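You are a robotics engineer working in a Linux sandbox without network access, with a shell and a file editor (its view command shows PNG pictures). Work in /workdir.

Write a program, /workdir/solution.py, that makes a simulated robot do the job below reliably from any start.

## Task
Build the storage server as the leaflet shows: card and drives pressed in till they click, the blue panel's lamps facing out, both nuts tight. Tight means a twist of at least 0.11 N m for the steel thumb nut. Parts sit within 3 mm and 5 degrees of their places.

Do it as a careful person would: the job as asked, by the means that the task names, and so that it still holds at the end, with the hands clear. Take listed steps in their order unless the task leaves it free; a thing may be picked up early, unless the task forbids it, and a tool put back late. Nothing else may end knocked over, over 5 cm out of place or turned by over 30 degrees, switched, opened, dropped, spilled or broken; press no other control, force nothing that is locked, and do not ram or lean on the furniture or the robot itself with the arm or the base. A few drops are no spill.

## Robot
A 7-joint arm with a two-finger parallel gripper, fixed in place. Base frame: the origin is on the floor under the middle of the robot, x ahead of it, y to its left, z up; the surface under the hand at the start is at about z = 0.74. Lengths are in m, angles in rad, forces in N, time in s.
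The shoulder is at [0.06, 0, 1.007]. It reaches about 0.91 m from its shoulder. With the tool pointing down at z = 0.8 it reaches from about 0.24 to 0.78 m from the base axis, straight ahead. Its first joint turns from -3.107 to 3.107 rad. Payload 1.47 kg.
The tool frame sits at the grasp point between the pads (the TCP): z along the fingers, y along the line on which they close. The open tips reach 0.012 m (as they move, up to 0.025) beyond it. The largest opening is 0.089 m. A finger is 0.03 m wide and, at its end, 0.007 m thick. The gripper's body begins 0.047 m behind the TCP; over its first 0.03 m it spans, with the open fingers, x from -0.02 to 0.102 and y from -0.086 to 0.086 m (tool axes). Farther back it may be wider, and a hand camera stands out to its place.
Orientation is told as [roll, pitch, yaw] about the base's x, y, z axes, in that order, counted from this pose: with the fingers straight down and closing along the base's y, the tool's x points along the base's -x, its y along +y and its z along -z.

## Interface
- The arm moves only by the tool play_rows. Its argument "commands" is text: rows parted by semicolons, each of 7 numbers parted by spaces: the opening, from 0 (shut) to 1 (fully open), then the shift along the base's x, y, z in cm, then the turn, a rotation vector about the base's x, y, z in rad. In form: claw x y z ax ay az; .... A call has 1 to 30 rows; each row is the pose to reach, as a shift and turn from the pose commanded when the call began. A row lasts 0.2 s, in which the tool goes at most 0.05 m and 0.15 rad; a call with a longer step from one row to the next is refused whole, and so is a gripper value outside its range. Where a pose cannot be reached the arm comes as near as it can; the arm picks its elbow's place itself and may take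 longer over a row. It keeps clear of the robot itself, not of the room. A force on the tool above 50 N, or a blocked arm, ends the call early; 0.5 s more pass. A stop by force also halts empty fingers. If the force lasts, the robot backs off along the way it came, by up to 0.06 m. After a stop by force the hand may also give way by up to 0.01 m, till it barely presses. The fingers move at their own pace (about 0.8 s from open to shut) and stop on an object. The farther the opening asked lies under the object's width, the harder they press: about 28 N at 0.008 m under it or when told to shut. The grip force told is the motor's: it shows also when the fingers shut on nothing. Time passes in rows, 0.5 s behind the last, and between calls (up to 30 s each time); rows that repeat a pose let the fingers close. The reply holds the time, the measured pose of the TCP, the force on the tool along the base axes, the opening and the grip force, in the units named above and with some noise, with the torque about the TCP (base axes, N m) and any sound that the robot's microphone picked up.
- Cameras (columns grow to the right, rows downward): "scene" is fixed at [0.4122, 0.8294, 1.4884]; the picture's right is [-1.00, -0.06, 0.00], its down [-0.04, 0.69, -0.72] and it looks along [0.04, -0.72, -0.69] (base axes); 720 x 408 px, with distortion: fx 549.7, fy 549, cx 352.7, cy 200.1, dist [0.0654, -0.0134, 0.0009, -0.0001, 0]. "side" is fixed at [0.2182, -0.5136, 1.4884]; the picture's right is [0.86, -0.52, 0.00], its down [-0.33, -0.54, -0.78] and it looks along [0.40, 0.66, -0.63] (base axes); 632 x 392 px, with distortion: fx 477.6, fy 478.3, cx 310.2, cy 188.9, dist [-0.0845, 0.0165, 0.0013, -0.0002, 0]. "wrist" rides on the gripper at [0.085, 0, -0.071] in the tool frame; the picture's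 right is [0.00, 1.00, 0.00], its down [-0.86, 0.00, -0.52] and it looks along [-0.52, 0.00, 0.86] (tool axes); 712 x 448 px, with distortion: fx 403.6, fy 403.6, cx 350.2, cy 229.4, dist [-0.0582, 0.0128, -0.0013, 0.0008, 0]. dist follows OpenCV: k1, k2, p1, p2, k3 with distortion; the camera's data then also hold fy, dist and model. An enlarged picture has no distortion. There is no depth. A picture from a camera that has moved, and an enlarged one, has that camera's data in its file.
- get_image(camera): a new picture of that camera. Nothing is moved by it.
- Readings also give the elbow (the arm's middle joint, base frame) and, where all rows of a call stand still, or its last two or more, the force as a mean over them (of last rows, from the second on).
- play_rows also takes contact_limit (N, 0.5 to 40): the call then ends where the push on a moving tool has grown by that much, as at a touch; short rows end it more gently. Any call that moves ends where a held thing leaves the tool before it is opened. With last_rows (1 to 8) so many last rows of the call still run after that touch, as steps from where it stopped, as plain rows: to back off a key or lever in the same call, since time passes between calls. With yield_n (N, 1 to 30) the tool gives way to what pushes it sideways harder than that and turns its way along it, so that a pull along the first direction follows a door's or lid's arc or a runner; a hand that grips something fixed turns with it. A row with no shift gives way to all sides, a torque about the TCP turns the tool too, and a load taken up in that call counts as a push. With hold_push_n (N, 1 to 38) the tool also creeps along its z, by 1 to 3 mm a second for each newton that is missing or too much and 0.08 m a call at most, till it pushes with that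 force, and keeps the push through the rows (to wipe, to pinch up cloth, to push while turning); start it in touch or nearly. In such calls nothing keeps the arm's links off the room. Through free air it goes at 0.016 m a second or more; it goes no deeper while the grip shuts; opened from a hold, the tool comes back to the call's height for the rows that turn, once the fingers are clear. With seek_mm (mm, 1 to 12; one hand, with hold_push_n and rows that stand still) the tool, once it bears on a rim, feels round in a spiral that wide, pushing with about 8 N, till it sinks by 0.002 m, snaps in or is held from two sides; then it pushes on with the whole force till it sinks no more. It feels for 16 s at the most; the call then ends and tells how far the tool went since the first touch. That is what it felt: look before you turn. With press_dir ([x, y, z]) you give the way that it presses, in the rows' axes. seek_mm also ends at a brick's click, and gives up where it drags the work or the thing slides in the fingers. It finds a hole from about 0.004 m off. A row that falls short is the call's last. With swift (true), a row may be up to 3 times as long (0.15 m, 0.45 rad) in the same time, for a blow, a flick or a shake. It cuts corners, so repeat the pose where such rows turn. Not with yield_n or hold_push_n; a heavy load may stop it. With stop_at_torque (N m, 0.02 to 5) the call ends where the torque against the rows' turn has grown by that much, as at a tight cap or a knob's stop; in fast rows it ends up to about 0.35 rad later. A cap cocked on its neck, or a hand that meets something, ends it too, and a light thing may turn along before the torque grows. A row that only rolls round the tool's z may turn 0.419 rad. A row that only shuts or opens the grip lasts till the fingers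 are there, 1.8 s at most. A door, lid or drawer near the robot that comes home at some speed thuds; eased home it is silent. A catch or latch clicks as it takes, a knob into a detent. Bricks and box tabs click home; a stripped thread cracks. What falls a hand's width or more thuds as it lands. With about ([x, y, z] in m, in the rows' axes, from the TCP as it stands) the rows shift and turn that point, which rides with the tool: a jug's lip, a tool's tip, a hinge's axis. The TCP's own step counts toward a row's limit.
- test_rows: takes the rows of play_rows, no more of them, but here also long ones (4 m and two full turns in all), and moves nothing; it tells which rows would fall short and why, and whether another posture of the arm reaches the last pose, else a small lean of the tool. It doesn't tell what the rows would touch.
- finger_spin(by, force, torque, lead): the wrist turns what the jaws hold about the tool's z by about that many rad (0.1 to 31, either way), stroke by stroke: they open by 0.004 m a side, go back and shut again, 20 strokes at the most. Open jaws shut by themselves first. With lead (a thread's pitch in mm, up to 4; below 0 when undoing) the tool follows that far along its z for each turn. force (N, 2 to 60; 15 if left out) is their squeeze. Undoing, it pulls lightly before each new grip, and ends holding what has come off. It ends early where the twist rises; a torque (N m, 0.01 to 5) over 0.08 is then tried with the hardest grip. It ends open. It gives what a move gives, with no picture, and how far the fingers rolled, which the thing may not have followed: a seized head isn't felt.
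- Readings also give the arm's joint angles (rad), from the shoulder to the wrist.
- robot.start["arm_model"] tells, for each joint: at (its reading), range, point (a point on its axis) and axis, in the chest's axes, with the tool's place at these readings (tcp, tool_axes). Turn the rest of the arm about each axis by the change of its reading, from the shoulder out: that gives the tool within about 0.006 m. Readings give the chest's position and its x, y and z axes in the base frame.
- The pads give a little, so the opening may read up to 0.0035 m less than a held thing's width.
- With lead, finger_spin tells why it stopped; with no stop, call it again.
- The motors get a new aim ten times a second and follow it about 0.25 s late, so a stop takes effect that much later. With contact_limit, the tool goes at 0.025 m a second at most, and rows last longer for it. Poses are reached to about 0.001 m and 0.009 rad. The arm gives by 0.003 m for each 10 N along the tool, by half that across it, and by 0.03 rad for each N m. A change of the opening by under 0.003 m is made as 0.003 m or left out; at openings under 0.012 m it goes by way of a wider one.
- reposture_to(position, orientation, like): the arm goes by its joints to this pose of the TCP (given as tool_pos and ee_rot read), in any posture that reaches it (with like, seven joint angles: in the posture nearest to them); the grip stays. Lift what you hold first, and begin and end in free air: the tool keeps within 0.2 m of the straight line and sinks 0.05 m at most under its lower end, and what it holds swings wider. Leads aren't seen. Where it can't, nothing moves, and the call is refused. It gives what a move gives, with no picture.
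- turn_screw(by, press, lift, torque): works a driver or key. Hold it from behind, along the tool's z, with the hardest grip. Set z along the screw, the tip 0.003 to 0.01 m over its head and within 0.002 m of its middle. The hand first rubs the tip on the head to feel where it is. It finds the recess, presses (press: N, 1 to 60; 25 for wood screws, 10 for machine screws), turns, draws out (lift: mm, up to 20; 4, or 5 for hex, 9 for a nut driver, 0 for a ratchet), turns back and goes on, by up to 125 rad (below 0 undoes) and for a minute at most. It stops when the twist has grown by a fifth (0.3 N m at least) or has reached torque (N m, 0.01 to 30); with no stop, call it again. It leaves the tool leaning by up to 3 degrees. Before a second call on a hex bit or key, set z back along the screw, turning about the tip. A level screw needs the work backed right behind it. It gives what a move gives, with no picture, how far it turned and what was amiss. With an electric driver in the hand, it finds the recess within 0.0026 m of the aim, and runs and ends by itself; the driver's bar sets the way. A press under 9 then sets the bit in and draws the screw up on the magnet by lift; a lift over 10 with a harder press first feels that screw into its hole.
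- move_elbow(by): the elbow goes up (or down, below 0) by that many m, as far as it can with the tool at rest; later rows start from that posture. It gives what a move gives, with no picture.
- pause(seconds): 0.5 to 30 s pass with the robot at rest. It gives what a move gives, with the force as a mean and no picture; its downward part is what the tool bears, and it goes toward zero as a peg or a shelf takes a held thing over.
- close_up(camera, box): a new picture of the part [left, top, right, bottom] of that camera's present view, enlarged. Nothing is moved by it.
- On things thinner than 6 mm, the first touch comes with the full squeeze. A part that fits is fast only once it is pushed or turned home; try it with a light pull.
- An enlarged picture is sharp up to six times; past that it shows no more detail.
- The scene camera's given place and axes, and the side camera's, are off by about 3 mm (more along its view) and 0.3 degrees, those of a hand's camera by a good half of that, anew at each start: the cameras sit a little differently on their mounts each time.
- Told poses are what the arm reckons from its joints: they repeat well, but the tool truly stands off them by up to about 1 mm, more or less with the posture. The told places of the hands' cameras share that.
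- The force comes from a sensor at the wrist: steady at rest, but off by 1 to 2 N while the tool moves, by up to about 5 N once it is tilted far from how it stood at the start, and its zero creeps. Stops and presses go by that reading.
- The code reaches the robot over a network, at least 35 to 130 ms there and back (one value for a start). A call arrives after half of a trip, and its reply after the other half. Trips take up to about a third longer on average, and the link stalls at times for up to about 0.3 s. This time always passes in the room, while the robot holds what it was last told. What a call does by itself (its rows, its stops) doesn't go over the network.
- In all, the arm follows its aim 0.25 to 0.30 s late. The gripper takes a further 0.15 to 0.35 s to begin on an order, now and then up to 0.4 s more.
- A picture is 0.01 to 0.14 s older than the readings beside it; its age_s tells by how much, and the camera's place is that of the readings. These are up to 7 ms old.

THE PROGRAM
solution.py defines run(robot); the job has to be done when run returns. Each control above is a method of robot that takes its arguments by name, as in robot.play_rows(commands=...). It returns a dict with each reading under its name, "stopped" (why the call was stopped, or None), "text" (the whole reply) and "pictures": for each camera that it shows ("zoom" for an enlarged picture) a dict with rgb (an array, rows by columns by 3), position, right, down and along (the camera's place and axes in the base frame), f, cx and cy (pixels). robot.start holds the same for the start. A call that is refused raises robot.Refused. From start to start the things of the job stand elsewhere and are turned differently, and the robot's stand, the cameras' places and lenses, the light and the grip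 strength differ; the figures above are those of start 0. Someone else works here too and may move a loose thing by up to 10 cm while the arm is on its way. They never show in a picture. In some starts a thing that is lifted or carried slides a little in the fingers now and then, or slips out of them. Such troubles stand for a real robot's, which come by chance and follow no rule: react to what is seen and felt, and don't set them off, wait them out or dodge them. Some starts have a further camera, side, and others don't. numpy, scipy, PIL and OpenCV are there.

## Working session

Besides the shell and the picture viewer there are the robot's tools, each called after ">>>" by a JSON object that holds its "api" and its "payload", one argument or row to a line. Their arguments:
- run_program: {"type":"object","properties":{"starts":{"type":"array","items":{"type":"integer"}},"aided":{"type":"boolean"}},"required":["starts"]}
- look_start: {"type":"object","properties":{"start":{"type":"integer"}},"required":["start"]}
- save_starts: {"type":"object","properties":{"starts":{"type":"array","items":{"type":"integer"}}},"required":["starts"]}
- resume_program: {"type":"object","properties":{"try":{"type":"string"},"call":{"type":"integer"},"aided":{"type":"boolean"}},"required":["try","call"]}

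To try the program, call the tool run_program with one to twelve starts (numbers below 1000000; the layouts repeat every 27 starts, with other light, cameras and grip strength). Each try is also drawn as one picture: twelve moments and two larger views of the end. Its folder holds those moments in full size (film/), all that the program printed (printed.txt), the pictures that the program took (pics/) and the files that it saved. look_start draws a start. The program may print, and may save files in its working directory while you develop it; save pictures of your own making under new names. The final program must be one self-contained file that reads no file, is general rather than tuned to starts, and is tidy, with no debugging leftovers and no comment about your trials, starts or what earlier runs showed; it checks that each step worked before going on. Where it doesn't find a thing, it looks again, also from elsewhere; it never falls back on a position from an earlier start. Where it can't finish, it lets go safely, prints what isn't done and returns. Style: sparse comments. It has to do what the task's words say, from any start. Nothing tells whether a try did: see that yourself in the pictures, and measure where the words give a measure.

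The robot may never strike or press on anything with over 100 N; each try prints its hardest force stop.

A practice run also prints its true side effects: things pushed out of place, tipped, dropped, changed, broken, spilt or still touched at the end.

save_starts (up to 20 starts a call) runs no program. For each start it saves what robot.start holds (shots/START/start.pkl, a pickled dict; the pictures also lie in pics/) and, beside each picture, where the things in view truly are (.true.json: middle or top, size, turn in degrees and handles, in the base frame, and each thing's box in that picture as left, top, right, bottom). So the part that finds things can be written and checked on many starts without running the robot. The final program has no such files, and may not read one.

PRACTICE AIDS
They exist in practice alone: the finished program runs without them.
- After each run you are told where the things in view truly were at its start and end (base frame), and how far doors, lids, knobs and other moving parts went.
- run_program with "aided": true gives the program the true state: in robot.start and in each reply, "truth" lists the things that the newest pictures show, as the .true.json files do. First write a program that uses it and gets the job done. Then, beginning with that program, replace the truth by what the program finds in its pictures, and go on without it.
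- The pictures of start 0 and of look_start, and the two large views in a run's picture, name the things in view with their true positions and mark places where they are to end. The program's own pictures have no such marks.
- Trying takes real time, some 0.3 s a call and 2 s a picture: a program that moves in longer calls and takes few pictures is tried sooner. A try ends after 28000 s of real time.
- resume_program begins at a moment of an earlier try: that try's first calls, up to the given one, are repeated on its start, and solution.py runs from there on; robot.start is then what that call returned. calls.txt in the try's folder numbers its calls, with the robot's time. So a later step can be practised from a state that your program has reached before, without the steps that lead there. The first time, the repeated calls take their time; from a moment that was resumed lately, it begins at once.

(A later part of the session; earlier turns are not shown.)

View /workdir/w/m.png

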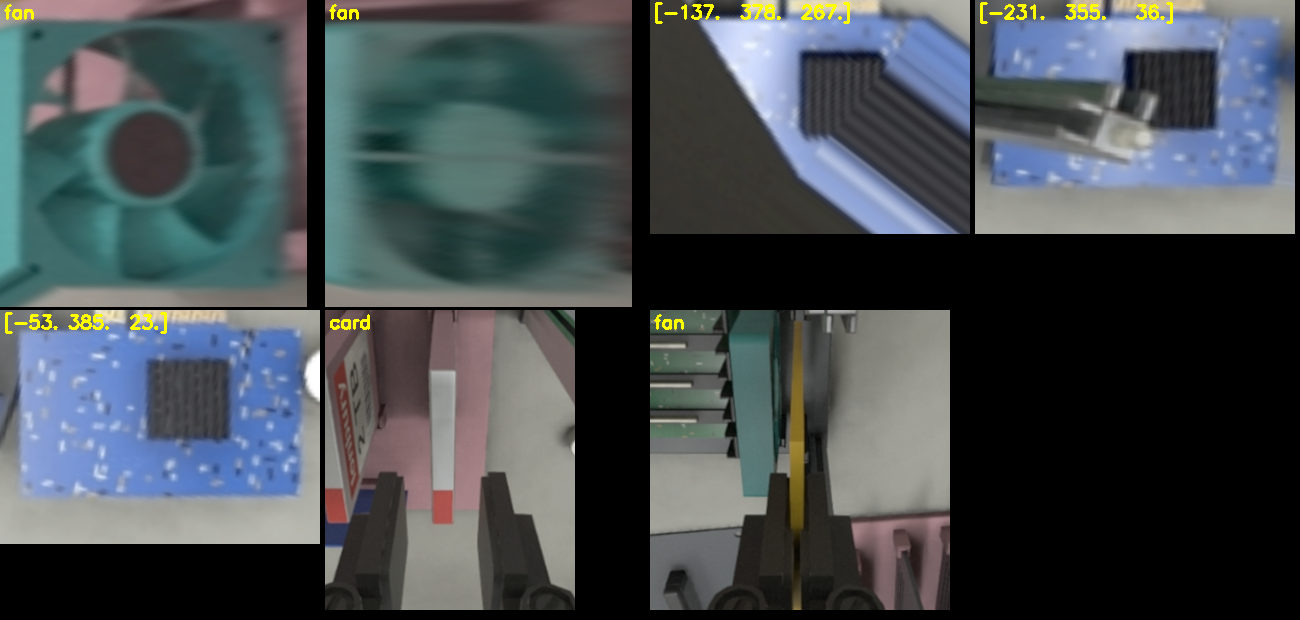

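```bash
cd /workdir/s; ls; wc -l *.py; cat mk.py; cat a_geom.py b_arm.py
```

```text
a_geom.py
at.py
b_arm.py
c_shapes.py
d_vision.py
dr.py
e2_fallen.py
e_search.py
ed.py
f_plan.py
g_build.py
m1.png
mk.py
o1.txt
o2.txt
off.py
old
res0.pkl
res1.pkl
t1.py
t10.py
t2.py
t3.py
t4.py
t5.py
t6.py
t7.py
t8.py
t9.py
x_collect.py
x_drop.py
x_hand.py
x_push.py
x_resume.py
x_seek.py
x_small.py
z_debug.py
  110 a_geom.py
    4 at.py
  109 b_arm.py
  154 c_shapes.py
  191 d_vision.py
    9 dr.py
  111 e2_fallen.py
  127 e_search.py
    5 ed.py
  170 f_plan.py
  571 g_build.py
    5 mk.py
   41 off.py
   19 t1.py
   25 t10.py
   12 t2.py
   19 t3.py
   22 t4.py
   15 t5.py
   34 t6.py
   13 t7.py
   20 t8.py
   12 t9.py
   19 x_collect.py
   30 x_drop.py
   16 x_hand.py
    7 x_push.py
   19 x_resume.py
    5 x_seek.py
   19 x_small.py
   24 z_debug.py
 1937 total
import sys,re
src=''.join(open('/workdir/s/%s.py'%n).read() for n in ('a_geom','b_arm','c_shapes','d_vision','e_search','f_plan','g_build'))
if 'final' in sys.argv: src=''.join(l for l in src.splitlines(True) if not l.lstrip().startswith('DEBUG'))
else: src+='\n'+open('/workdir/s/z_debug.py').read()+''.join(open('/workdir/s/%s.py'%n).read() for n in sys.argv[1:])
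compile(src,'solution.py','exec'); open('/workdir/solution.py','w').write(src); print(len(src.splitlines()),'lines')
"""Builds the storage server. Lengths are in mm and poses are 4 x 4 matrices in the base frame."""
import itertools
from typing import NamedTuple

import cv2
import numpy as np
from scipy.spatial.transform import Rotation

UP = np.array([0.0, 0.0, 1.0])
DOWN = np.diag([-1.0, 1.0, -1.0, 1.0])
SHOULDER = np.array([60.0, 0.0, 1007.0])
inv, norm, rad = np.linalg.inv, np.linalg.norm, np.radians


class Trouble(Exception):
    pass


class Dropped(Trouble):
    def __init__(self, thing):
        super().__init__('the %s slipped out of the fingers' % thing.kind)
        self.thing = thing


# ---------------------------------------------------------------- geometry

def pose(x=0.0, y=0.0, z=0.0, yaw=0.0):
    c, s = np.cos(yaw), np.sin(yaw)
    return np.array([[c, -s, 0, x], [s, c, 0, y], [0, 0, 1, z], [0, 0, 0, 1]], float)


def turn(vector):
    T = np.eye(4)
    T[:3, :3] = Rotation.from_rotvec(vector).as_matrix()
    return T


def rotvec(T):
    return Rotation.from_matrix(T[:3, :3]).as_rotvec()


def apply(T, points):
    return np.asarray(points, float) @ T[:3, :3].T + T[:3, 3]


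def raised(T, dz):
    return pose(z=dz) @ T


def turned_about(T, point, vector):
    return pose(*point) @ turn(vector) @ pose(*-np.asarray(point, float)) @ T


def blend(A, B, f):
    T = turn(f * rotvec(B @ inv(A))) @ A
    T[:3, 3] = A[:3, 3] + f * (B[:3, 3] - A[:3, 3])
    return T


def wrap(angle):
    return (angle + np.pi) % (2 * np.pi) - np.pi


def yaw_of(T):
    return np.arctan2(-T[0, 1], T[1, 1])


def bearing(p):
    return np.arctan2(p[1] - SHOULDER[1], p[0] - SHOULDER[0])


def radius(p):
    return np.hypot(p[0] - SHOULDER[0], p[1] - SHOULDER[1])


def polar(r, az, z):
    return np.array([SHOULDER[0] + r * np.cos(az), SHOULDER[1] + r * np.sin(az), z])


def outward(az):
    """Axis about which the fingers swing away from the robot."""
    return np.array([np.sin(az), -np.cos(az), 0.0])


def slack(T):
    """How far the arm is from being stretched straight with the tool at T."""
    wrist = T[:3, 3] - 247 * T[:3, 2] - SHOULDER
    across = wrist - T[:3, 2] * (wrist @ T[:3, 2])
    return 645 - norm(wrist - 76 * across / norm(across))


def tilt_and_spin(T):
    """The tool's tilt from straight down, and its spin counted from the last joint's dead spot."""
    axis = np.cross(-UP, T[:3, 2])
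    tilt = axis / max(norm(axis), 1e-9) * np.arctan2(norm(axis), -T[2, 2])
    return tilt, (yaw_of(turn(-tilt) @ T) - bearing(T[:3, 3])) % (2 * np.pi)


def spin_room(T):
    return np.pi - abs(tilt_and_spin(T)[1] - np.pi)


def leaned(T, pivot, margin=5):
    """T, swung outward about the pivot as far as the reach makes necessary."""
    for angle in np.arange(0, 1.0, 0.02):
        Q = turned_about(T, pivot, angle * outward(bearing(pivot)))
        if slack(Q) > margin:
            break
    return Q


# ---------------------------------------------------------------- the arm

class Arm:
    """Keeps the commanded pose (aim) apart from the measured one (at)."""

    def __init__(self, robot):
        self.robot = robot
        self.read(robot.start)
        self.aim, self.opening = self.at, self.width

    def read(self, reply):
        self.reply, self.text = reply, reply.get('text', '')
        self.at = pose(*1000 * np.array(reply['tool_pos']))
        self.at[:3, :3] = Rotation.from_euler('xyz', reply['ee_rot']).as_matrix() @ DOWN[:3, :3]
        self.width, self.force = 1000 * reply['width'], np.array(reply['force'], float)
        self.wrench = np.r_[self.force, 1000 * np.array(reply['moment'])]

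    def play(self, path, **options):
        """Runs along the poses; False if the arm stopped on the way."""
        for first in range(0, len(path), 30):
            part, claw = path[first:first + 30], np.clip(self.opening / 89, 0, 1)
            rows = [(claw, *(T[:3, 3] - self.aim[:3, 3]) / 10, *rotvec(T @ inv(self.aim))) for T in part]
            self.read(self.robot.play_rows(
                commands=';'.join(' '.join('%.5f' % v for v in row) for row in rows), **options))
            DEBUG_TEXT(self)
            if 'on the row' in self.text:
                way = part[-1][:3, 3] - self.aim[:3, 3]
                self.aim = blend(self.aim, part[-1], (self.at - self.aim)[:3, 3] @ way / max(way @ way, 1e-9))
                return False
            if self.reply['stopped'] or 'short' in self.text or 'left the tool' in self.text:
                self.aim = self.at
                return False
            self.aim = part[-1]
        return True

    def line(self, T, step=40.0, rest=0, **options):
        start, way = self.aim, T[:3, 3] - self.aim[:3, 3]
        n = max(1, int(np.ceil(max(norm(way) / step, norm(rotvec(T @ inv(start))) / 0.14))))
        return self.play([blend(start, T, k / n) for k in range(1, n + 1)] + [T] * rest, **options)

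    def grip(self, opening):
        self.opening = opening
        self.play([self.aim] * 3)

    def travel(self, goal, floor, tip=(0, 0, 25)):
        """Goes up, over and gently down, with the point tip (tool frame) no lower than floor on the way over."""
        def state(T):
            p, (tilt, spin) = apply(T, tip), tilt_and_spin(T)
            return np.array([*p, *tilt[:2], spin + wrap(bearing(T[:3, 3]) - bearing(p))])

        def tool(s):
            T = turn([s[3], s[4], 0]) @ pose(yaw=s[5] + bearing(s)) @ DOWN
            return leaned(pose(*s[:3]) @ T @ pose(*-np.array(tip, float)), s[:3], min(5, slack(goal) - 1))

        a, b = state(self.aim), state(goal)
        stops = [a, np.r_[a[:2], max(a[2], floor), a[3:]], np.r_[b[:2], max(b[2], floor), b[3:]], b]
        path, ends = [self.aim], []
        for u, v in zip(stops, stops[1:]):
            n = int(np.ceil(max(norm(v[:3] - u[:3]) / 30, norm(v[3:] - u[3:]) / 0.11)))
            for T in [tool(u + (v - u) * k / n) for k in range(1, n + 1)] + [tool(v)] * (n > 0):
                last = path[-1]
                m = max(1, int(np.ceil(max(norm(T[:3, 3] - last[:3, 3]) / 48, norm(rotvec(T @ inv(last))) / 0.145))))
                path += [blend(last, T, k / m) for k in range(1, m + 1)]
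            ends.append(len(path))
        if b[2] > floor - 3:
            return self.play(path[1:] + [goal])
        return self.play(path[1:ends[1]]) and self.play(path[ends[1]:] + [goal], contact_limit=7)

    def unfold(self, T):
        """Takes the posture with the elbow straight up, at T."""
        euler = Rotation.from_matrix((T @ DOWN)[:3, :3]).as_euler('xyz')
        like = [bearing(T[:3, 3]), 0, 0, 1.8, 0, 1.5, np.pi - tilt_and_spin(T)[1]]
        self.read(self.robot.reposture_to(position=list(T[:3, 3] / 1000), orientation=list(euler), like=like))
        self.aim = T

    def settle(self, T, point=(0, 0, 0)):
        """Goes to T; returns the shift that makes up for the tool's remaining lean at that point of it."""
        self.line(T, rest=1, contact_limit=6)
        off, lean = (self.at - self.aim)[:3, 3], rotvec(self.at @ inv(self.aim))
        # errors below the arm's smallest step cannot be corrected
        self.aim = turned_about(self.aim, self.aim[:3, 3], 0.7 * lean * (np.abs(lean) > 0.006))
        self.aim = pose(*0.7 * off * (np.abs(off) > 0.6)) @ self.aim
        if np.abs(lean).max() > 0.006:
            self.line(T, rest=1, contact_limit=6)
        return pose(*((T - self.at)[:2, :3] @ point))

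    def relax(self):
        """Takes the strain out of the arm while it touches something."""
        for _ in range(2):
            self.line(self.at, rest=1)

    def press(self, most):
        """Bears straight down, harder and harder, till a click is heard or the force is most."""
        start, zero, depth = self.aim, self.force, self.at[2, 3]
        clicked = False
        while not clicked and self.force[2] - zero[2] < most and depth - self.at[2, 3] < 14 and start[2, 3] - self.aim[2, 3] < 45:
            push = self.force - zero
            step = np.r_[np.clip(0.12 * push[:2], -1, 1), -np.clip((most + 1 - push[2]) / 2, 1.5, 4)]
            if not self.line(pose(*step) @ self.aim, rest=2):
                break
            clicked = self.clicked()
            DEBUG('   press', np.round(self.force - zero, 1), np.round(self.aim[:3, 3] - start[:3, 3], 1), np.round(self.at[:3, 3] - start[:3, 3], 1), clicked)
        self.line(raised(start, self.at[2, 3] - start[2, 3]), step=6, rest=1)
        return clicked or self.clicked()

    def clicked(self):
        return any('snap' in line or 'click' in line for line in self.text.split('\n') if line.startswith('heard'))
```

```bash
cd /workdir/s; cat c_shapes.py d_vision.py
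```

```text
# ---------------------------------------------------------------- shapes of the things

def as_boxes(blocks):
    return np.array([np.sort(np.reshape(b[:6], (3, 2)), 1).T for b in blocks], float)


def corners(box, margin=0.0):
    return np.array(list(itertools.product(*zip(box[0] - margin, box[1] + margin))))


class Shape:
    """Blocks (x0, x1, y0, y1, z0, z1, with a chamfer's width and height) and drawn outlines."""

    def __init__(self, blocks, outlines=(), step=3.0):
        self.boxes = as_boxes(blocks)
        self.size = np.abs(self.boxes).max((0, 1))
        edges = [(a, b) for loop in outlines for a, b in zip(loop, np.roll(loop, -1, 0))]
        for block, ((x0, y0, z0), (x1, y1, z1)) in zip(blocks, self.boxes):
            levels = [(0, z0), (0, z1 - block[7]), (block[6], z1)] if len(block) > 6 else [(0, z0), (0, z1)]
            rings = [np.array([(x0 + i, y0 + i, z), (x1 - i, y0 + i, z), (x1 - i, y1 - i, z), (x0 + i, y1 - i, z)])
                     for i, z in levels]
            edges += [(a, b) for ring in rings for a, b in zip(ring, np.roll(ring, -1, 0))]
            edges += list(zip(*rings[:2]))
        points, along = [], []
        for a, b in edges:
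            n = max(1, round(norm(b - a) / step))
            points += [a + (b - a) * (k + 0.5) / n for k in range(n)]
            along += [(b - a) / norm(b - a)] * n
        self.points, self.along = np.array(points), np.array(along)
        self.cores = self.boxes + np.array([[0.06, 0.06, 0.06], [-0.06, -0.06, -0.06]])
        self.cores[:, 1, 2] -= [block[7] if len(block) > 6 else 0 for block in blocks]

    def hides(self, points, eye):
        way = eye - points
        way[np.abs(way) < 1e-9] = 1e-9
        hidden = np.zeros(len(points), bool)
        for low, high in self.cores:
            a, b = (low - points) / way, (high - points) / way
            hidden |= np.maximum(np.minimum(a, b).max(1), 0) < np.minimum(np.maximum(a, b).min(1), 1)
        return hidden


def circle(x, y, z, r, n=16):
    a = np.arange(n) * 2 * np.pi / n
    return np.c_[x + r * np.cos(a), y + r * np.sin(a), np.full(n, z)]


def oblong(x, y0, y1, z):
    return np.array([(-x, y0, z), (x, y0, z), (x, y1, z), (-x, y1, z)], float)


def slab(length, thickness, top, bottom=0):
    return -length / 2, length / 2, -thickness / 2, thickness / 2, bottom, top


BAYS = (-36, -12, 12, 36)
STUDS = ((-60, -78), (60, 78))
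POST_TOP, STUD_TOP, FLOOR = 124.3, 135, 12
STOCK = {'drive rack': [('fan', -47, 88, 0), ('screen', 47, 88, 0), ('card', 0, -102, 0)]
         + [('drive', x, -12, np.pi / 2) for x in (66, 22, -22, -66)],
         'panel rack': [(kind, 0, 37 * i - 55.5, 0) for i, kind in enumerate(('front panel', 'vented panel', 'side panel', 'side panel'))]}


def guides(x, y, yaw, half, gap, lip, *rest):
    """The two channels that take a part's ends."""
    for s in (-1, 1):
        walls = [(s * half, s * (half + 3), -gap - 3, gap + 3)]
        for a, b, c, d in walls + [(s * (half - lip), s * (half + 1.8), t * gap, t * (gap + 3)) for t in (-1, 1)]:
            yield (x + c, x + d, y + a, y + b, *rest) if yaw else (x + a, x + b, y + c, y + d, *rest)


def rack_shape(kind, length, width, top):
    blocks = [slab(length, width, 7.5)]
    for part, x, y, yaw in STOCK[kind]:
        half, gap, _ = SHAPES[part].size
        blocks += [(x - 24, x + 24, y - 3.7, y + 3.7, 7.5, 14.5)] if part == 'card' else guides(x, y, yaw, half + 0.5, gap + 0.3, 8, 7.5, top)
    return Shape(blocks, step=4)


def frame_shape():
    blocks = [(*slab(134, 170, FLOOR), 0.6, 0.6), (-23.15, 23.15, -64.25, -55.95, FLOOR, 22.4)]
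    for sx, sy in itertools.product((-1, 1), repeat=2):
        x, y, rest = 60 * sx, 78 * sy, (FLOOR, POST_TOP, 0.95, 2.1)
        blocks.append((x - 5, x + 5, y - 5, y + 5, *rest))
        for s in (-1, 1):
            blocks.append((x + 1.92 * s, x + 5 * s, y - 4 * sy, y - 10.5 * sy, *rest))
            blocks.append((x - 4 * sx, x - 10.5 * sx, y + 1.92 * s, y + 5 * s, *rest))
    for x in BAYS:
        blocks += [(x - 4.75, x + 4.75, -41.45, 29.45, FLOOR, 15.75), (x - 1.3, x + 1.3, -34, 2, 15.75, 20.7)]
        blocks += guides(x, -6, np.pi / 2, 35.45, 5.1, 5, FLOOR, 52.4, 0.95, 2.1)
    for y, gap, top in ((47.1, 7.9, 42.4), (66.1, 1.87, 57.5)):
        blocks += guides(0, y, 0, 40.5, gap, 5, FLOOR, top, 0.95, 2.1)
    blocks += [(x - 2.3, x + 2.3, y - 2.3, y + 2.3, POST_TOP, STUD_TOP) for x, y in STUDS]
    return Shape(blocks, [oblong(21.15, -61.85, -58.35, 22.4), oblong(53.1, -66.8, 43.2, FLOOR + 0.1)])


def nut_shape():
    shape = Shape([slab(12, 12, 13.5)], [circle(0, 0, 14, 2.8, 12), circle(0, 0, 14, 8.3, 28), circle(0, 0, 0, 8.8, 28)])
    shape.points, shape.along = shape.points[:68], shape.along[:68]
    shape.boxes, shape.size = np.array([[(-9, -9, 0), (9, 9, 14)]], float), np.array([9, 9, 14.0])
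    return shape


SHAPES = {
    'frame': frame_shape(),
    'fan': Shape([slab(80, 15, 80)]),
    'screen': Shape([slab(80, 3, 96)]),
    'card': Shape([slab(84, 1.6, 58, 8.5)]),
    'drive': Shape([(*slab(70, 9.5, 100), 0.3, 0.3)]),
    'front panel': Shape([slab(109, 3, 111)]),
    'vented panel': Shape([slab(109, 3, 111)]),
    'side panel': Shape([slab(145, 3, 111)]),
    'comb': Shape([slab(100, 22, 15, 9.5)] + [(a, b, -11, 11, 0, 9.5) for a, b in
                                              ((-50, -41.5), (-30.5, -17.5), (-6.5, 6.5), (17.5, 30.5), (41.5, 50))]),
    'lid': Shape([slab(170, 134, 3), slab(89.2, 13.6, 27.5, 20), (-44.6, -32.6, -6.8, 6.8, 3, 20), (32.6, 44.6, -6.8, 6.8, 3, 20)],
                 [circle(y, -x, 3, 3.3, 8) for x, y in STUDS]),
    'nut': nut_shape(),
}
SHAPES.update({rack[0]: rack_shape(*rack) for rack in (('drive rack', 189, 254, 22.7), ('panel rack', 169, 145, 26.5))})


class Thing:
    """A thing on the bench, or one that stands in a holder: local is its pose in there."""

    def __init__(self, kind, local, holder=None):
        self.kind, self.shape, self.parts, self.holder = kind, SHAPES[kind], [], None
        self.attach(holder, local)

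    def attach(self, holder, local):
        if self.holder:
            self.holder.parts.remove(self)
        self.holder, self.local = holder, local
        if holder:
            holder.parts.append(self)

    @property
    def T(self):
        return self.holder.T @ self.local if self.holder else self.local

    @T.setter
    def T(self, T):
        self.local = inv(self.holder.T) @ T if self.holder else T

    def family(self):
        return [self] + self.parts


def make(kind, T):
    thing = Thing(kind, T)
    for part, x, y, yaw in STOCK.get(kind, ()):
        Thing(part, pose(x, y, 8, yaw), thing)
    return thing


# ---------------------------------------------------------------- pictures

CAMERA = np.array([[0, -0.856, -0.517, 85], [1, 0, 0, 0], [0, -0.517, 0.856, -70.5], [0, 0, 0, 1]])


def fingertip(opening):
    """How far the fingers reach past the TCP."""
    return np.sqrt(55 ** 2 - (opening / 2 - 9) ** 2) - 29.3


def hand_boxes(opening, top=-200):
    """Five boxes for the hand's body and camera, then those for the fingers."""
    w, tip = opening / 2, fingertip(opening)
    blocks = [(-28, 28, -52, 52, top, -46), (-38, 38, -52, 52, top, -85), (-57, 0, -17, 17, top, -82),
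              (74, 110, -14, 14, top, -66), (0, 80, -6, 6, top, -88), (-15, 15, -w - 18, w + 18, top, tip - 40)]
    blocks += [(-7, 7, -w - out, w + out, top, tip - back) for out, back in ((30, 47), (42, 56), (53, 62))]
    for s in (-1, 1):
        blocks += [(-15, 15, s * w, s * (w + 7), top, tip), (-8, 8, s * w, s * (w + 14), top, tip - 9)]
    return as_boxes(blocks)


def twist(v):
    return pose(*v[:3]) @ turn(v[3:])


class View:
    """An undistorted picture from the hand camera."""

    def __init__(self, picture, opening):
        f, fy = picture['f'], picture.get('fy', picture['f'])
        self.f, self.centre = f, np.array([picture['cx'], picture['cy']])
        lens = [np.array([[f, 0, self.centre[0]], [0, g, self.centre[1]], [0, 0, 1]]) for g in (fy, f)]
        self.rgb = cv2.undistort(picture['rgb'], lens[0], np.array(picture.get('dist', np.zeros(5)), float), None, lens[1])
        self.tone = cv2.GaussianBlur(np.sqrt(self.rgb.astype(np.float32) + 4) * 16, (0, 0), 0.6)
        u, _, v = np.linalg.svd(np.c_[picture['right'], picture['down'], picture['along']])
        self.told = pose(*1000 * np.array(picture['position']))
        self.told[:3, :3] = u @ v
        self.T = self.told
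        self.clear = np.zeros(self.rgb.shape[:2], np.uint8)
        self.clear[4:-4, 4:-4] = 1
        for box in hand_boxes(opening, -62)[5:]:
            self.blank(self.clear, self.told @ inv(CAMERA), box, 3)
        self.colours = None

    def blank(self, mask, T, box, margin):
        outline = np.clip(self.project(apply(T, corners(box, margin))), -9999, 9999)
        cv2.fillConvexPoly(mask, cv2.convexHull(outline.astype(np.int32)), 0)

    def pixel(self, points):
        return self.centre + self.f * points[..., :2] / np.maximum(points[..., 2:], 1e-3)

    def project(self, points):
        return self.pixel(apply(inv(self.T), points))

    def shows(self, uv, mask=None):
        uv = np.round(np.clip(uv, 0, np.array(self.clear.shape[::-1]) - 1)).astype(int)
        return (self.clear if mask is None else mask)[uv[..., 1], uv[..., 0]] > 0

    def sample(self, image, uv):
        uv = uv.astype(np.float32)
        return cv2.remap(image, uv[..., 0], uv[..., 1], cv2.INTER_LINEAR, borderMode=cv2.BORDER_REPLICATE)

    def colour(self):
        """Per pixel: redness, blueness and lightness as logarithms, the bench's grey being zero."""
        if self.colours is None:
            r, g, b = np.log(cv2.GaussianBlur(self.rgb.astype(np.float32), (0, 0), 0.8) + 8).transpose(2, 0, 1)
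            c = np.dstack([r - g, b - g, (r + g + b) / 3])
            some = c[::4, ::4][self.clear[::4, ::4] > 0]
            grey = np.median(some, 0)
            for width in (3, 2, 1.5, 1, 1, 1):
                grey = some[(np.abs(some - grey) < width * np.array([0.04, 0.04, 0.25])).all(1)].mean(0)
            self.colours = c - grey
        return self.colours


def edge_points(view, things, others):
    """Points on the edges of the things that the view shows, and the edges' normals in the picture."""
    points = np.concatenate([apply(t.T, t.shape.points) for t in things])
    along = np.concatenate([t.shape.along @ t.T[:3, :3].T for t in things])
    uv = view.project(points)
    tangent = view.project(points + along) - uv
    length = norm(tangent, axis=1)
    keep = np.flatnonzero(view.shows(uv) & (length * norm(points - view.T[:3, 3], axis=1) > 0.25 * view.f))
    for t in list(things) + list(others):
        local = inv(t.T)
        keep = keep[~t.shape.hides(apply(local, points[keep]), apply(local, view.T[:3, 3]))]
    return points[keep], tangent[keep][:, ::-1] * (1, -1) / length[keep, None]


def contrast(view, uv, normal, span):
    """The contrast across each edge point, for offsets of up to span pixels."""
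    offsets = np.arange(-span - 1, span + 1.01, 0.5)
    line = uv[:, None] + normal[:, None] * offsets[:, None]
    tangent = normal[:, None, ::-1] * (1, -1)
    tone = sum(view.sample(view.tone, line + k * tangent) for k in (-2, -1, 0, 1, 2)) / 5
    return offsets[1:-1], norm(tone[:, 2:] - tone[:, :-2], axis=2) / np.sqrt(3)


def nearest_edges(view, uv, normal, span):
    offsets, g = contrast(view, uv, normal, span)
    inner = g[:, 1:-1]
    merit = ((inner >= g[:, :-2]) & (inner > g[:, 2:]) & (inner > 1.2)) * inner / (inner + 4)
    k = (merit * np.exp(-0.5 * (offsets[1:-1] / (0.6 * span)) ** 2)).argmax(1)
    row = np.arange(len(uv))
    a, b, c = g[row, k], g[row, k + 1], g[row, k + 2]
    offset = offsets[k + 1] + np.clip(0.25 * (a - c) / np.minimum(a - 2 * b + c, -1e-6), -0.25, 0.25)
    return offset, merit[row, k]


def slopes(camera, f, T, points, normal):
    """Pixels along the normals per twist of the thing at T (six columns) and of the camera (six more)."""
    p = apply(inv(camera), points)
    g = f / p[:, 2:] * np.c_[normal, -(normal * p[:, :2]).sum(1) / p[:, 2]]
    local = g @ camera[:3, :3].T @ T[:3, :3]
    return np.c_[local, np.cross(apply(inv(T), points), local), -g, -np.cross(p, g)]


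def robust_step(J, offset, weight, spread, moved=0.0):
    """Least squares that discounts stray edges; spread is how far each unknown may be from its first guess."""
    step, stiffness = np.zeros(J.shape[1]), 3 / np.square(spread)
    for _ in range(8):
        error = offset - J @ step
        w = weight / (1 + (error / max(0.4, np.median(np.abs(error[weight > 0])))) ** 2)
        step = np.linalg.solve(J.T @ (J * w[:, None]) + np.diag(stiffness), J.T @ (w * offset) - stiffness * moved)
    return step


ON_BENCH = (20, 20, 0.01, 1e-5, 1e-5, 0.2)


def fit(view, thing, others, shift=8.0, swing=0.07, spread=ON_BENCH, whole=True):
    """Moves the thing's pose onto its edges in the view; returns how well they match, from 0 to 1."""
    things = thing.family() if whole else [thing]
    others = [t for t in others if t not in things]
    points, normal = edge_points(view, things, others)
    if len(points) < 20:
        return 0.0
    if shift:
        some = slice(None, None, 1 + len(points) // 500)
        J = slopes(view.T, view.f, thing.T, points[some], normal[some])[:, [0, 1, 5]]
        pitch = 1.0 / np.percentile(np.abs(J), 80, axis=0)
        axes = [np.linspace(-s, s, 2 * min(int(np.ceil(s / p)), 12) + 1) for s, p in zip((shift, shift, swing), pitch)]
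        trials = np.stack(np.meshgrid(*axes), -1).reshape(-1, 3).astype(np.float32)
        span = int(min(60, np.ceil((np.abs(J) @ (shift, shift, swing)).max()) + 2))
        _, g = contrast(view, view.project(points[some]), normal[some], span)
        g = cv2.GaussianBlur(g / (g + 5), (0, 1), 1.2)
        g -= 0.7 * cv2.blur(g, (13, 1))
        column = np.clip(2 * (J.astype(np.float32) @ trials.T + span + 0.75), 0, g.shape[1] - 1).astype(np.int16)
        across = J[:, :2] / np.maximum(norm(J[:, :2], axis=1, keepdims=True), 1e-6)
        rarity = (1 + ((across @ across.T) ** 8).sum(1)) ** -0.6
        x, y, yaw = trials[(rarity @ np.take_along_axis(g, column, 1)).argmax()]
        thing.T = thing.T @ pose(x, y, 0, yaw)
    moved = np.zeros(6)
    for span in (3, 2.5, 2, 2):
        points, normal = edge_points(view, things, others)
        if len(points) < 20:
            return 0.0
        offset, weight = nearest_edges(view, view.project(points), normal, span)
        if np.count_nonzero(weight) < 10:
            return 0.0
        J = slopes(view.T, view.f, thing.T, points, normal)[:, :6]
        step = robust_step(J, offset, weight, spread, moved)
        thing.T, moved = thing.T @ twist(step), moved + step
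    return float(np.mean(weight * np.exp(-0.5 * ((offset - J @ step) / 0.7) ** 2)))


def calibrate(views, frame, others, mount):
    """The hand camera's true place on its mount, from views of the frame that differ by the last joint."""
    T, seen = frame.T, []
    for view in views:
        view.T, frame.T = view.told @ twist(mount), T
        fit(view, frame, others, spread=(20, 20, 4, 0.006, 0.006, 0.2))
        points, normal = edge_points(view, [frame], [t for t in others if t is not frame])
        uv = view.project(points)
        offset, weight = nearest_edges(view, uv, normal, 2)
        seen.append((view, apply(inv(frame.T), points), uv + normal * offset[:, None], normal, weight))
    spread, moved = (20, 20, 0.01, 0.004, 0.004, 0.2, 3, 3, 30, 0.003, 0.003, 0.003), np.r_[np.zeros(6), mount]
    for _ in range(3):
        rows = []
        for view, local, uv, normal, weight in seen:
            view.T, points = view.told @ twist(moved[6:]), apply(T, local)
            offset = ((uv - view.project(points)) * normal).sum(1)
            rows.append(np.c_[slopes(view.T, view.f, T, points, normal), offset, weight / 10])
        rows = np.concatenate(rows)
        step = robust_step(rows[:, :12], rows[:, 12], rows[:, 13], spread, moved)
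        T, moved = T @ twist(step[:6]), moved + step
    frame.T = T
    DEBUG('calibrate', np.round(moved * ([1] * 3 + [1e3] * 3 + [1] * 3 + [1e3] * 3), 1), np.median(np.abs(rows[:, 12])).round(2))
    return moved[6:]
```

```bash
cd /workdir/s; cat e_search.py e2_fallen.py
```

```text
# ---------------------------------------------------------------- finding things

def like(colour, red, blue, width):
    return np.exp(-((colour[..., 0] - red) / width[0]) ** 2 - ((colour[..., 1] - blue) / width[1]) ** 2)


def ramp(value, low, high):
    return np.clip((value - low) / (high - low), 0, 1)


def pink(c):
    return like(c, 0.29, 0.11, (0.15, 0.1))


def slate(c):
    return like(c, -0.03, 0.085, (0.07, 0.06)) * ramp(c[..., 2], -0.05, -0.2)


def dark(c):
    return np.maximum(slate(c), np.maximum(ramp(c[..., 2], -0.45, -0.7) * (c[..., 0] < 0.12), c[..., 0] < -0.15))


def red(c):
    return ramp(c[..., 0], 0.5, 0.8) * (c[..., 1] > -0.25)


def bare(c):
    return (np.abs(c[..., 0]) < 0.08) & (np.abs(c[..., 1] + 0.015) < 0.065) & (np.abs(c[..., 2] + 0.1) < 0.42)


PAINT = {'drive rack': (pink, 8), 'panel rack': (pink, 8), 'frame': (dark, 12), 'lid': (slate, 3), 'comb': (red, 15)}


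def grid(centre, half, cell):
    steps = np.arange(-half, half + 0.1, cell)
    return np.dstack(np.meshgrid(centre[0] + steps, centre[1] + steps))


def from_above(view, xy, z, mask=None):
    """The view's colours on a level grid, and where it shows that grid."""
    uv = view.project(np.dstack([xy, np.full(xy.shape[:2], z)]))
    return view.sample(view.colour(), uv), view.shows(uv, mask)


def best_view(views, thing):
    points = np.concatenate([apply(t.T, t.shape.points[::5]) for t in thing.family()])
    return max(views, key=lambda v: v.shows(v.project(points)).mean() - norm(v.T[:2, 3] - thing.T[:2, 3]) / 2000)


def oblong_candidates(kind, views, centre, half, bench, count=4):
    """Poses at which an oblong of the kind's size and colour stands out."""
    (test, height), size, cell = PAINT[kind], SHAPES[kind].size, 3.0
    xy = grid(centre, half, cell)
    layers = [from_above(view, xy, bench + height) for view in views]
    marks = [test(c) * seen for c, seen in layers]
    paint = np.max(marks, 0) if test is pink else sum(marks) / np.maximum(sum(seen for _, seen in layers), 1)
    paint = paint.astype(np.float32)
    best, yaws = np.full(paint.shape, -1.0), np.zeros(paint.shape)
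    reach = int(norm(size[:2] + 14) / cell) + 1
    around = grid((0, 0), reach * cell, cell)
    for yaw in rad(np.arange(0, 180, 4)):
        depth = (size[:2] - np.abs(around @ pose(yaw=yaw)[:2, :2])).min(2)
        inside = ramp(depth, -1.5, 1.5) * np.where(depth < 14, 1, 0.3)
        outside = ramp(depth, 1.5, -1.5) * (depth > -12)
        kernel = (inside / inside.sum() - outside / outside.sum()).astype(np.float32)
        score = cv2.filter2D(paint, -1, kernel, borderType=cv2.BORDER_CONSTANT)
        yaws[score > best], best = yaw, np.maximum(best, score)
    for _ in range(count):
        i = np.unravel_index(best.argmax(), best.shape)
        if best[i] < 0.15:
            break
        yield pose(*xy[i], bench, yaws[i]), best[i]
        best[norm(xy - xy[i], axis=2) < 60] = -1


def find_oblong(thing, views, others, centre, half, bench):
    """Puts the thing where it fits best; returns how sure that is."""
    flips = {'panel rack': (0, 1, 2, 3), 'drive rack': (0, 2), 'frame': (0, 2)}.get(thing.kind, (0,))
    full = {'comb': 0.8, 'lid': 0.6}.get(thing.kind, 0.4)
    found = [(0.0, thing.T)]
    for T, merit in oblong_candidates(thing.kind, views, centre, half, bench):
        if any(t.holder is None and t is not thing and norm(t.T[:2, 3] - T[:2, 3]) < 25 for t in others):
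            continue
        for flip in flips:
            thing.T = T @ pose(yaw=flip * np.pi / 2)
            view = best_view(views, thing)
            match = fit(view, thing, others, 11, 0.09) * min(1, merit / full)
            for part in thing.parts:
                if part.kind == 'front panel':
                    face = apply(part.T, [[(x, 0, z) for x in range(-45, 46, 10) for z in (70, 85, 105)]])
                    match *= 0.6 + 0.4 * min(1, 2 * (view.sample(view.colour(), view.project(face))[..., 1] > 0.2).mean())
            found.append((match, thing.T))
    found.sort(key=lambda entry: -entry[0])
    DEBUG(thing.kind, [round(float(f[0]), 2) for f in found[:4]])
    match, thing.T = found[0]
    return match


def nut_candidates(views, others, centre, half, bench):
    """Places where a dark hole shows in a pale ring on the bare bench, the likeliest first."""
    xy, around = grid(centre, half, 1.25), grid((0, 0), 10, 1.25)
    r, sector = norm(around, axis=2), (np.arctan2(around[..., 1], around[..., 0]) * 3 / np.pi).round() % 6
    found = []
    for view in views:
        colour, seen = from_above(view, xy, bench + 14)
        mean = lambda image, mask: cv2.filter2D(np.ascontiguousarray(image, np.float32), -1, (mask / mask.sum()).astype(np.float32))
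        ring = np.min([mean(colour[..., 2], (r > 4.5) & (r < 7) & (sector == k)) for k in range(6)], 0)
        score = (ring - mean(colour[..., 2], r < 1.9)) * (ring > -0.35) * seen
        score *= mean(np.abs(colour[..., :2]).max(2), r < 7) < 0.12
        peaks = np.argwhere((score == cv2.dilate(score, np.ones((9, 9)))) & (score > 0.2))
        for i in sorted(map(tuple, peaks), key=lambda i: -score[i])[:12]:
            nut = Thing('nut', pose(*xy[i], bench))
            if any(t.holder is None and (np.abs(apply(inv(t.T), nut.T[:3, 3])[:2]) < t.shape.size[:2] + 5).all() for t in others):
                continue
            near = circle(*xy[i], bench, 22, 24)
            shown = view.shows(view.project(near))
            for t in others:
                shown &= ~t.shape.hides(apply(inv(t.T), near), apply(inv(t.T), view.T[:3, 3]))
            clear = (bare(view.sample(view.colour(), view.project(near)[None])[0]) | ~shown).mean()
            found.append((fit(view, nut, others, 2, 0) * clear * min(1, score[i] / 0.45), nut.T))
    places = []
    for merit, T in sorted(found, key=lambda entry: -entry[0]):
        if merit > 0.3 and all(norm(T[:2, 3] - Q[:2, 3]) > 14 for _, Q in places):
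            places.append((merit, T))
    return places


# ---------------------------------------------------------------- finding a part that has fallen

def unit(v):
    return v / np.maximum(norm(v, axis=-1, keepdims=True), 1e-9)


def straight_edges(view):
    """The picture's straight edges as pairs of rays, and a map of how strong and how directed its edges are."""
    r, g, b = view.tone.transpose(2, 0, 1)
    found = [cv2.createLineSegmentDetector(scale=1).detect(np.clip(c, 0, 255).astype(np.uint8))[0] for c in (1.4 * g - 50, r - b + 128)]
    ends = np.concatenate([f for f in found if f is not None]).reshape(-1, 2, 2)
    ends = ends[(norm(ends[:, 0] - ends[:, 1], axis=1) > 14) & view.shows(ends).all(1)]
    gx, gy = (cv2.Sobel(view.tone, -1, *d) / 8 for d in ((1, 0), (0, 1)))
    tensor = np.dstack([(gx * gx - gy * gy).mean(2), (2 * gx * gy).mean(2)])
    tensor /= norm(tensor, axis=2, keepdims=True) + 5
    return np.dstack([(ends - view.centre) / view.f, np.ones((len(ends), 2))]) @ view.T[:3, :3].T, tensor


def depth_in(points, things):
    """How near the points are to the things; below 0 inside them."""
    gap = np.full(len(points), 99.0)
    for t in things:
        local = apply(inv(t.T), points)
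        near = (np.abs(local) < t.shape.size + 5).all(1)
        d = np.maximum(t.shape.boxes[:, None, 0] - local[near], local[near] - t.shape.boxes[:, None, 1])
        gap[near] = np.minimum(gap[near], d.max(2).min(0))
    return gap


def stray_lines(views, things, centre, half, bench):
    """Straight edges in space that several views agree on and that no known thing accounts for."""
    edges, share, lines = [straight_edges(view) for view in views], np.linspace(0.08, 0.92, 7)[:, None], []
    for a, b in itertools.permutations(range(len(views)), 2):
        rays, other, base = edges[a][0], edges[b][0], views[b].T[:3, 3] - views[a].T[:3, 3]
        planes = unit(np.cross(other[:, 0], other[:, 1]))
        ends = views[a].T[:3, 3] + rays[:, None] * ((planes @ base)[:, None] / np.einsum('iek,jk->ije', rays, planes + 1e-9))[..., None]
        good = ((np.abs(ends[..., 2] - bench - 88) < 91) & (norm(ends[..., :2] - centre[:2], axis=3) < half)).all(2)
        i, j = np.nonzero(good & (np.abs(unit(np.cross(rays[:, 0], rays[:, 1])) @ planes.T) < 0.99))
        points = ends[i, j, None, 0] * (1 - share) + ends[i, j, None, 1] * share
        if not len(points):
            continue
        support = []
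        for view, (_, tensor) in zip(views, edges):
            uv = view.project(points)
            x, y = unit(uv[:, -1] - uv[:, 0]).T
            agree = (view.sample(tensor, uv) * np.c_[y * y - x * x, -2 * x * y][:, None]).sum(2)
            support.append(np.where(view.shows(uv), agree, 0.2).mean(1))
        support = np.array(support)
        merit = np.sort(np.delete(support, [a, b], 0), 0)[-2:].mean(0) * 0.7 + support.mean(0) * 0.3
        good = (support[b] > 0.45) & (merit > 0.55)
        lines += [(m, (a, k), e) for m, k, e in zip(merit[good], i[good], ends[i, j][good])]
    best = {source: (merit, ends) for merit, source, ends in sorted(lines, key=lambda line: line[0])}
    kept, taken = [], np.full((1, 3), 1e6)
    for merit, (p, q) in sorted(best.values(), key=lambda line: -line[0] ** 3 * norm(line[1][0] - line[1][1])):
        points = np.linspace(p, q, int(norm(p - q) / 3) + 2)
        fresh = norm(points[:, None] - taken, axis=2).min(1) > 2.5
        if norm(p - q) < 180 and fresh.mean() > 0.4 and (depth_in(points, things) > 2).mean() > 0.5:
            kept.append((p, q))
            taken = np.r_[taken, points[fresh]]
    return np.reshape(kept[:90], (-1, 2, 3))


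def box_guesses(lines, size, count):
    """Poses for the middle of a box of that size which lay its edges along the lines, the likeliest first."""
    long, middle, thin = np.argsort(-size)
    points = np.concatenate([np.linspace(p, q, int(norm(p - q) / 6) + 2) for p, q in lines])
    along = np.concatenate([[unit(p - q)] * (int(norm(p - q) / 6) + 2) for p, q in lines])
    guesses = []
    for p, q in lines[:40]:
        u, towards = unit(q - p), lines.mean(1) - p
        across = towards - np.outer(towards @ u, u)
        level = unit(np.cross(u, UP))
        flat = np.abs((unit(lines[:, 1] - lines[:, 0]) * unit(np.cross(u, across))).sum(1)) < 0.12
        ways = np.r_[unit(across[flat & (np.abs(norm(across, axis=1) - 12 - size[long] / 2) < size[long] / 2)]), [level, -level, np.cross(u, level)]]
        for w, (a, b) in itertools.product(ways, ((long, middle), (middle, long)) if size[middle] > 30 else ((long, middle), (long, thin))):
            if norm(q - p) < size[a] + 8 and norm(w) > 0.5:
                axes = np.zeros((3, 3))
                axes[:, a], axes[:, b] = u, w
                axes[:, 3 - a - b] = np.cross(axes[:, (4 - a - b) % 3], axes[:, (5 - a - b) % 3])
                for start, side in itertools.product((p + u * (size[a] / 2 - 1), q - u * (size[a] / 2 - 1)), (-1, 1)):
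                    guesses.append(np.c_[axes, start + w * size[b] / 2 + side * axes[:, 3 - a - b] * size[3 - a - b] / 2])
    guesses, merits = np.array(guesses, np.float32), []
    for some in np.array_split(guesses, 1 + len(guesses) // 500):
        out = np.abs((points - some[:, None, :, 3]) @ some[:, :, :3]) - size / 2
        parallel = np.abs(along @ some[:, :, :3]) > 0.97
        off = np.where(parallel, np.maximum(out, 0), out)
        merits += list(((np.exp(-(off ** 2).sum(2) / 20) + 0.15 * (np.abs(out.max(2)) < 2.5)) * parallel.any(2)).sum(1))
    chosen = []
    for k in np.argsort(merits)[::-1][:600]:
        T = np.r_[guesses[k], [[0, 0, 0, 1]]].astype(float)
        if len(chosen) < count and all(norm((T - Q)[:3, 3]) > 4 or np.abs(np.diag(T.T @ Q)[:3]).min() < 0.997 for Q in chosen):
            chosen.append(T)
    return chosen


def fit_freely(views, thing, others, spans=(6, 4, 3, 2)):
    """Moves the thing any way onto its edges in all the views; returns how well they match."""
    for span in spans:
        rows = [np.zeros((0, 8))]
        for view in views:
            points, normal = edge_points(view, [thing], others)
            if len(points):
                offset, weight = nearest_edges(view, view.project(points), normal, span)
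                rows.append(np.c_[slopes(view.T, view.f, thing.T, points, normal)[:, :6], offset, weight])
        rows = np.concatenate(rows)
        if np.count_nonzero(rows[:, 7]) < 25 * len(views):
            return 0.0
        step = robust_step(rows[:, :6], rows[:, 6], rows[:, 7], (3, 3, 3, 0.05, 0.05, 0.05))
        thing.T = thing.T @ twist(step)
    return float(np.mean(rows[:, 7] * np.exp(-0.5 * ((rows[:, 6] - rows[:, :6] @ step) / 0.7) ** 2)))
```

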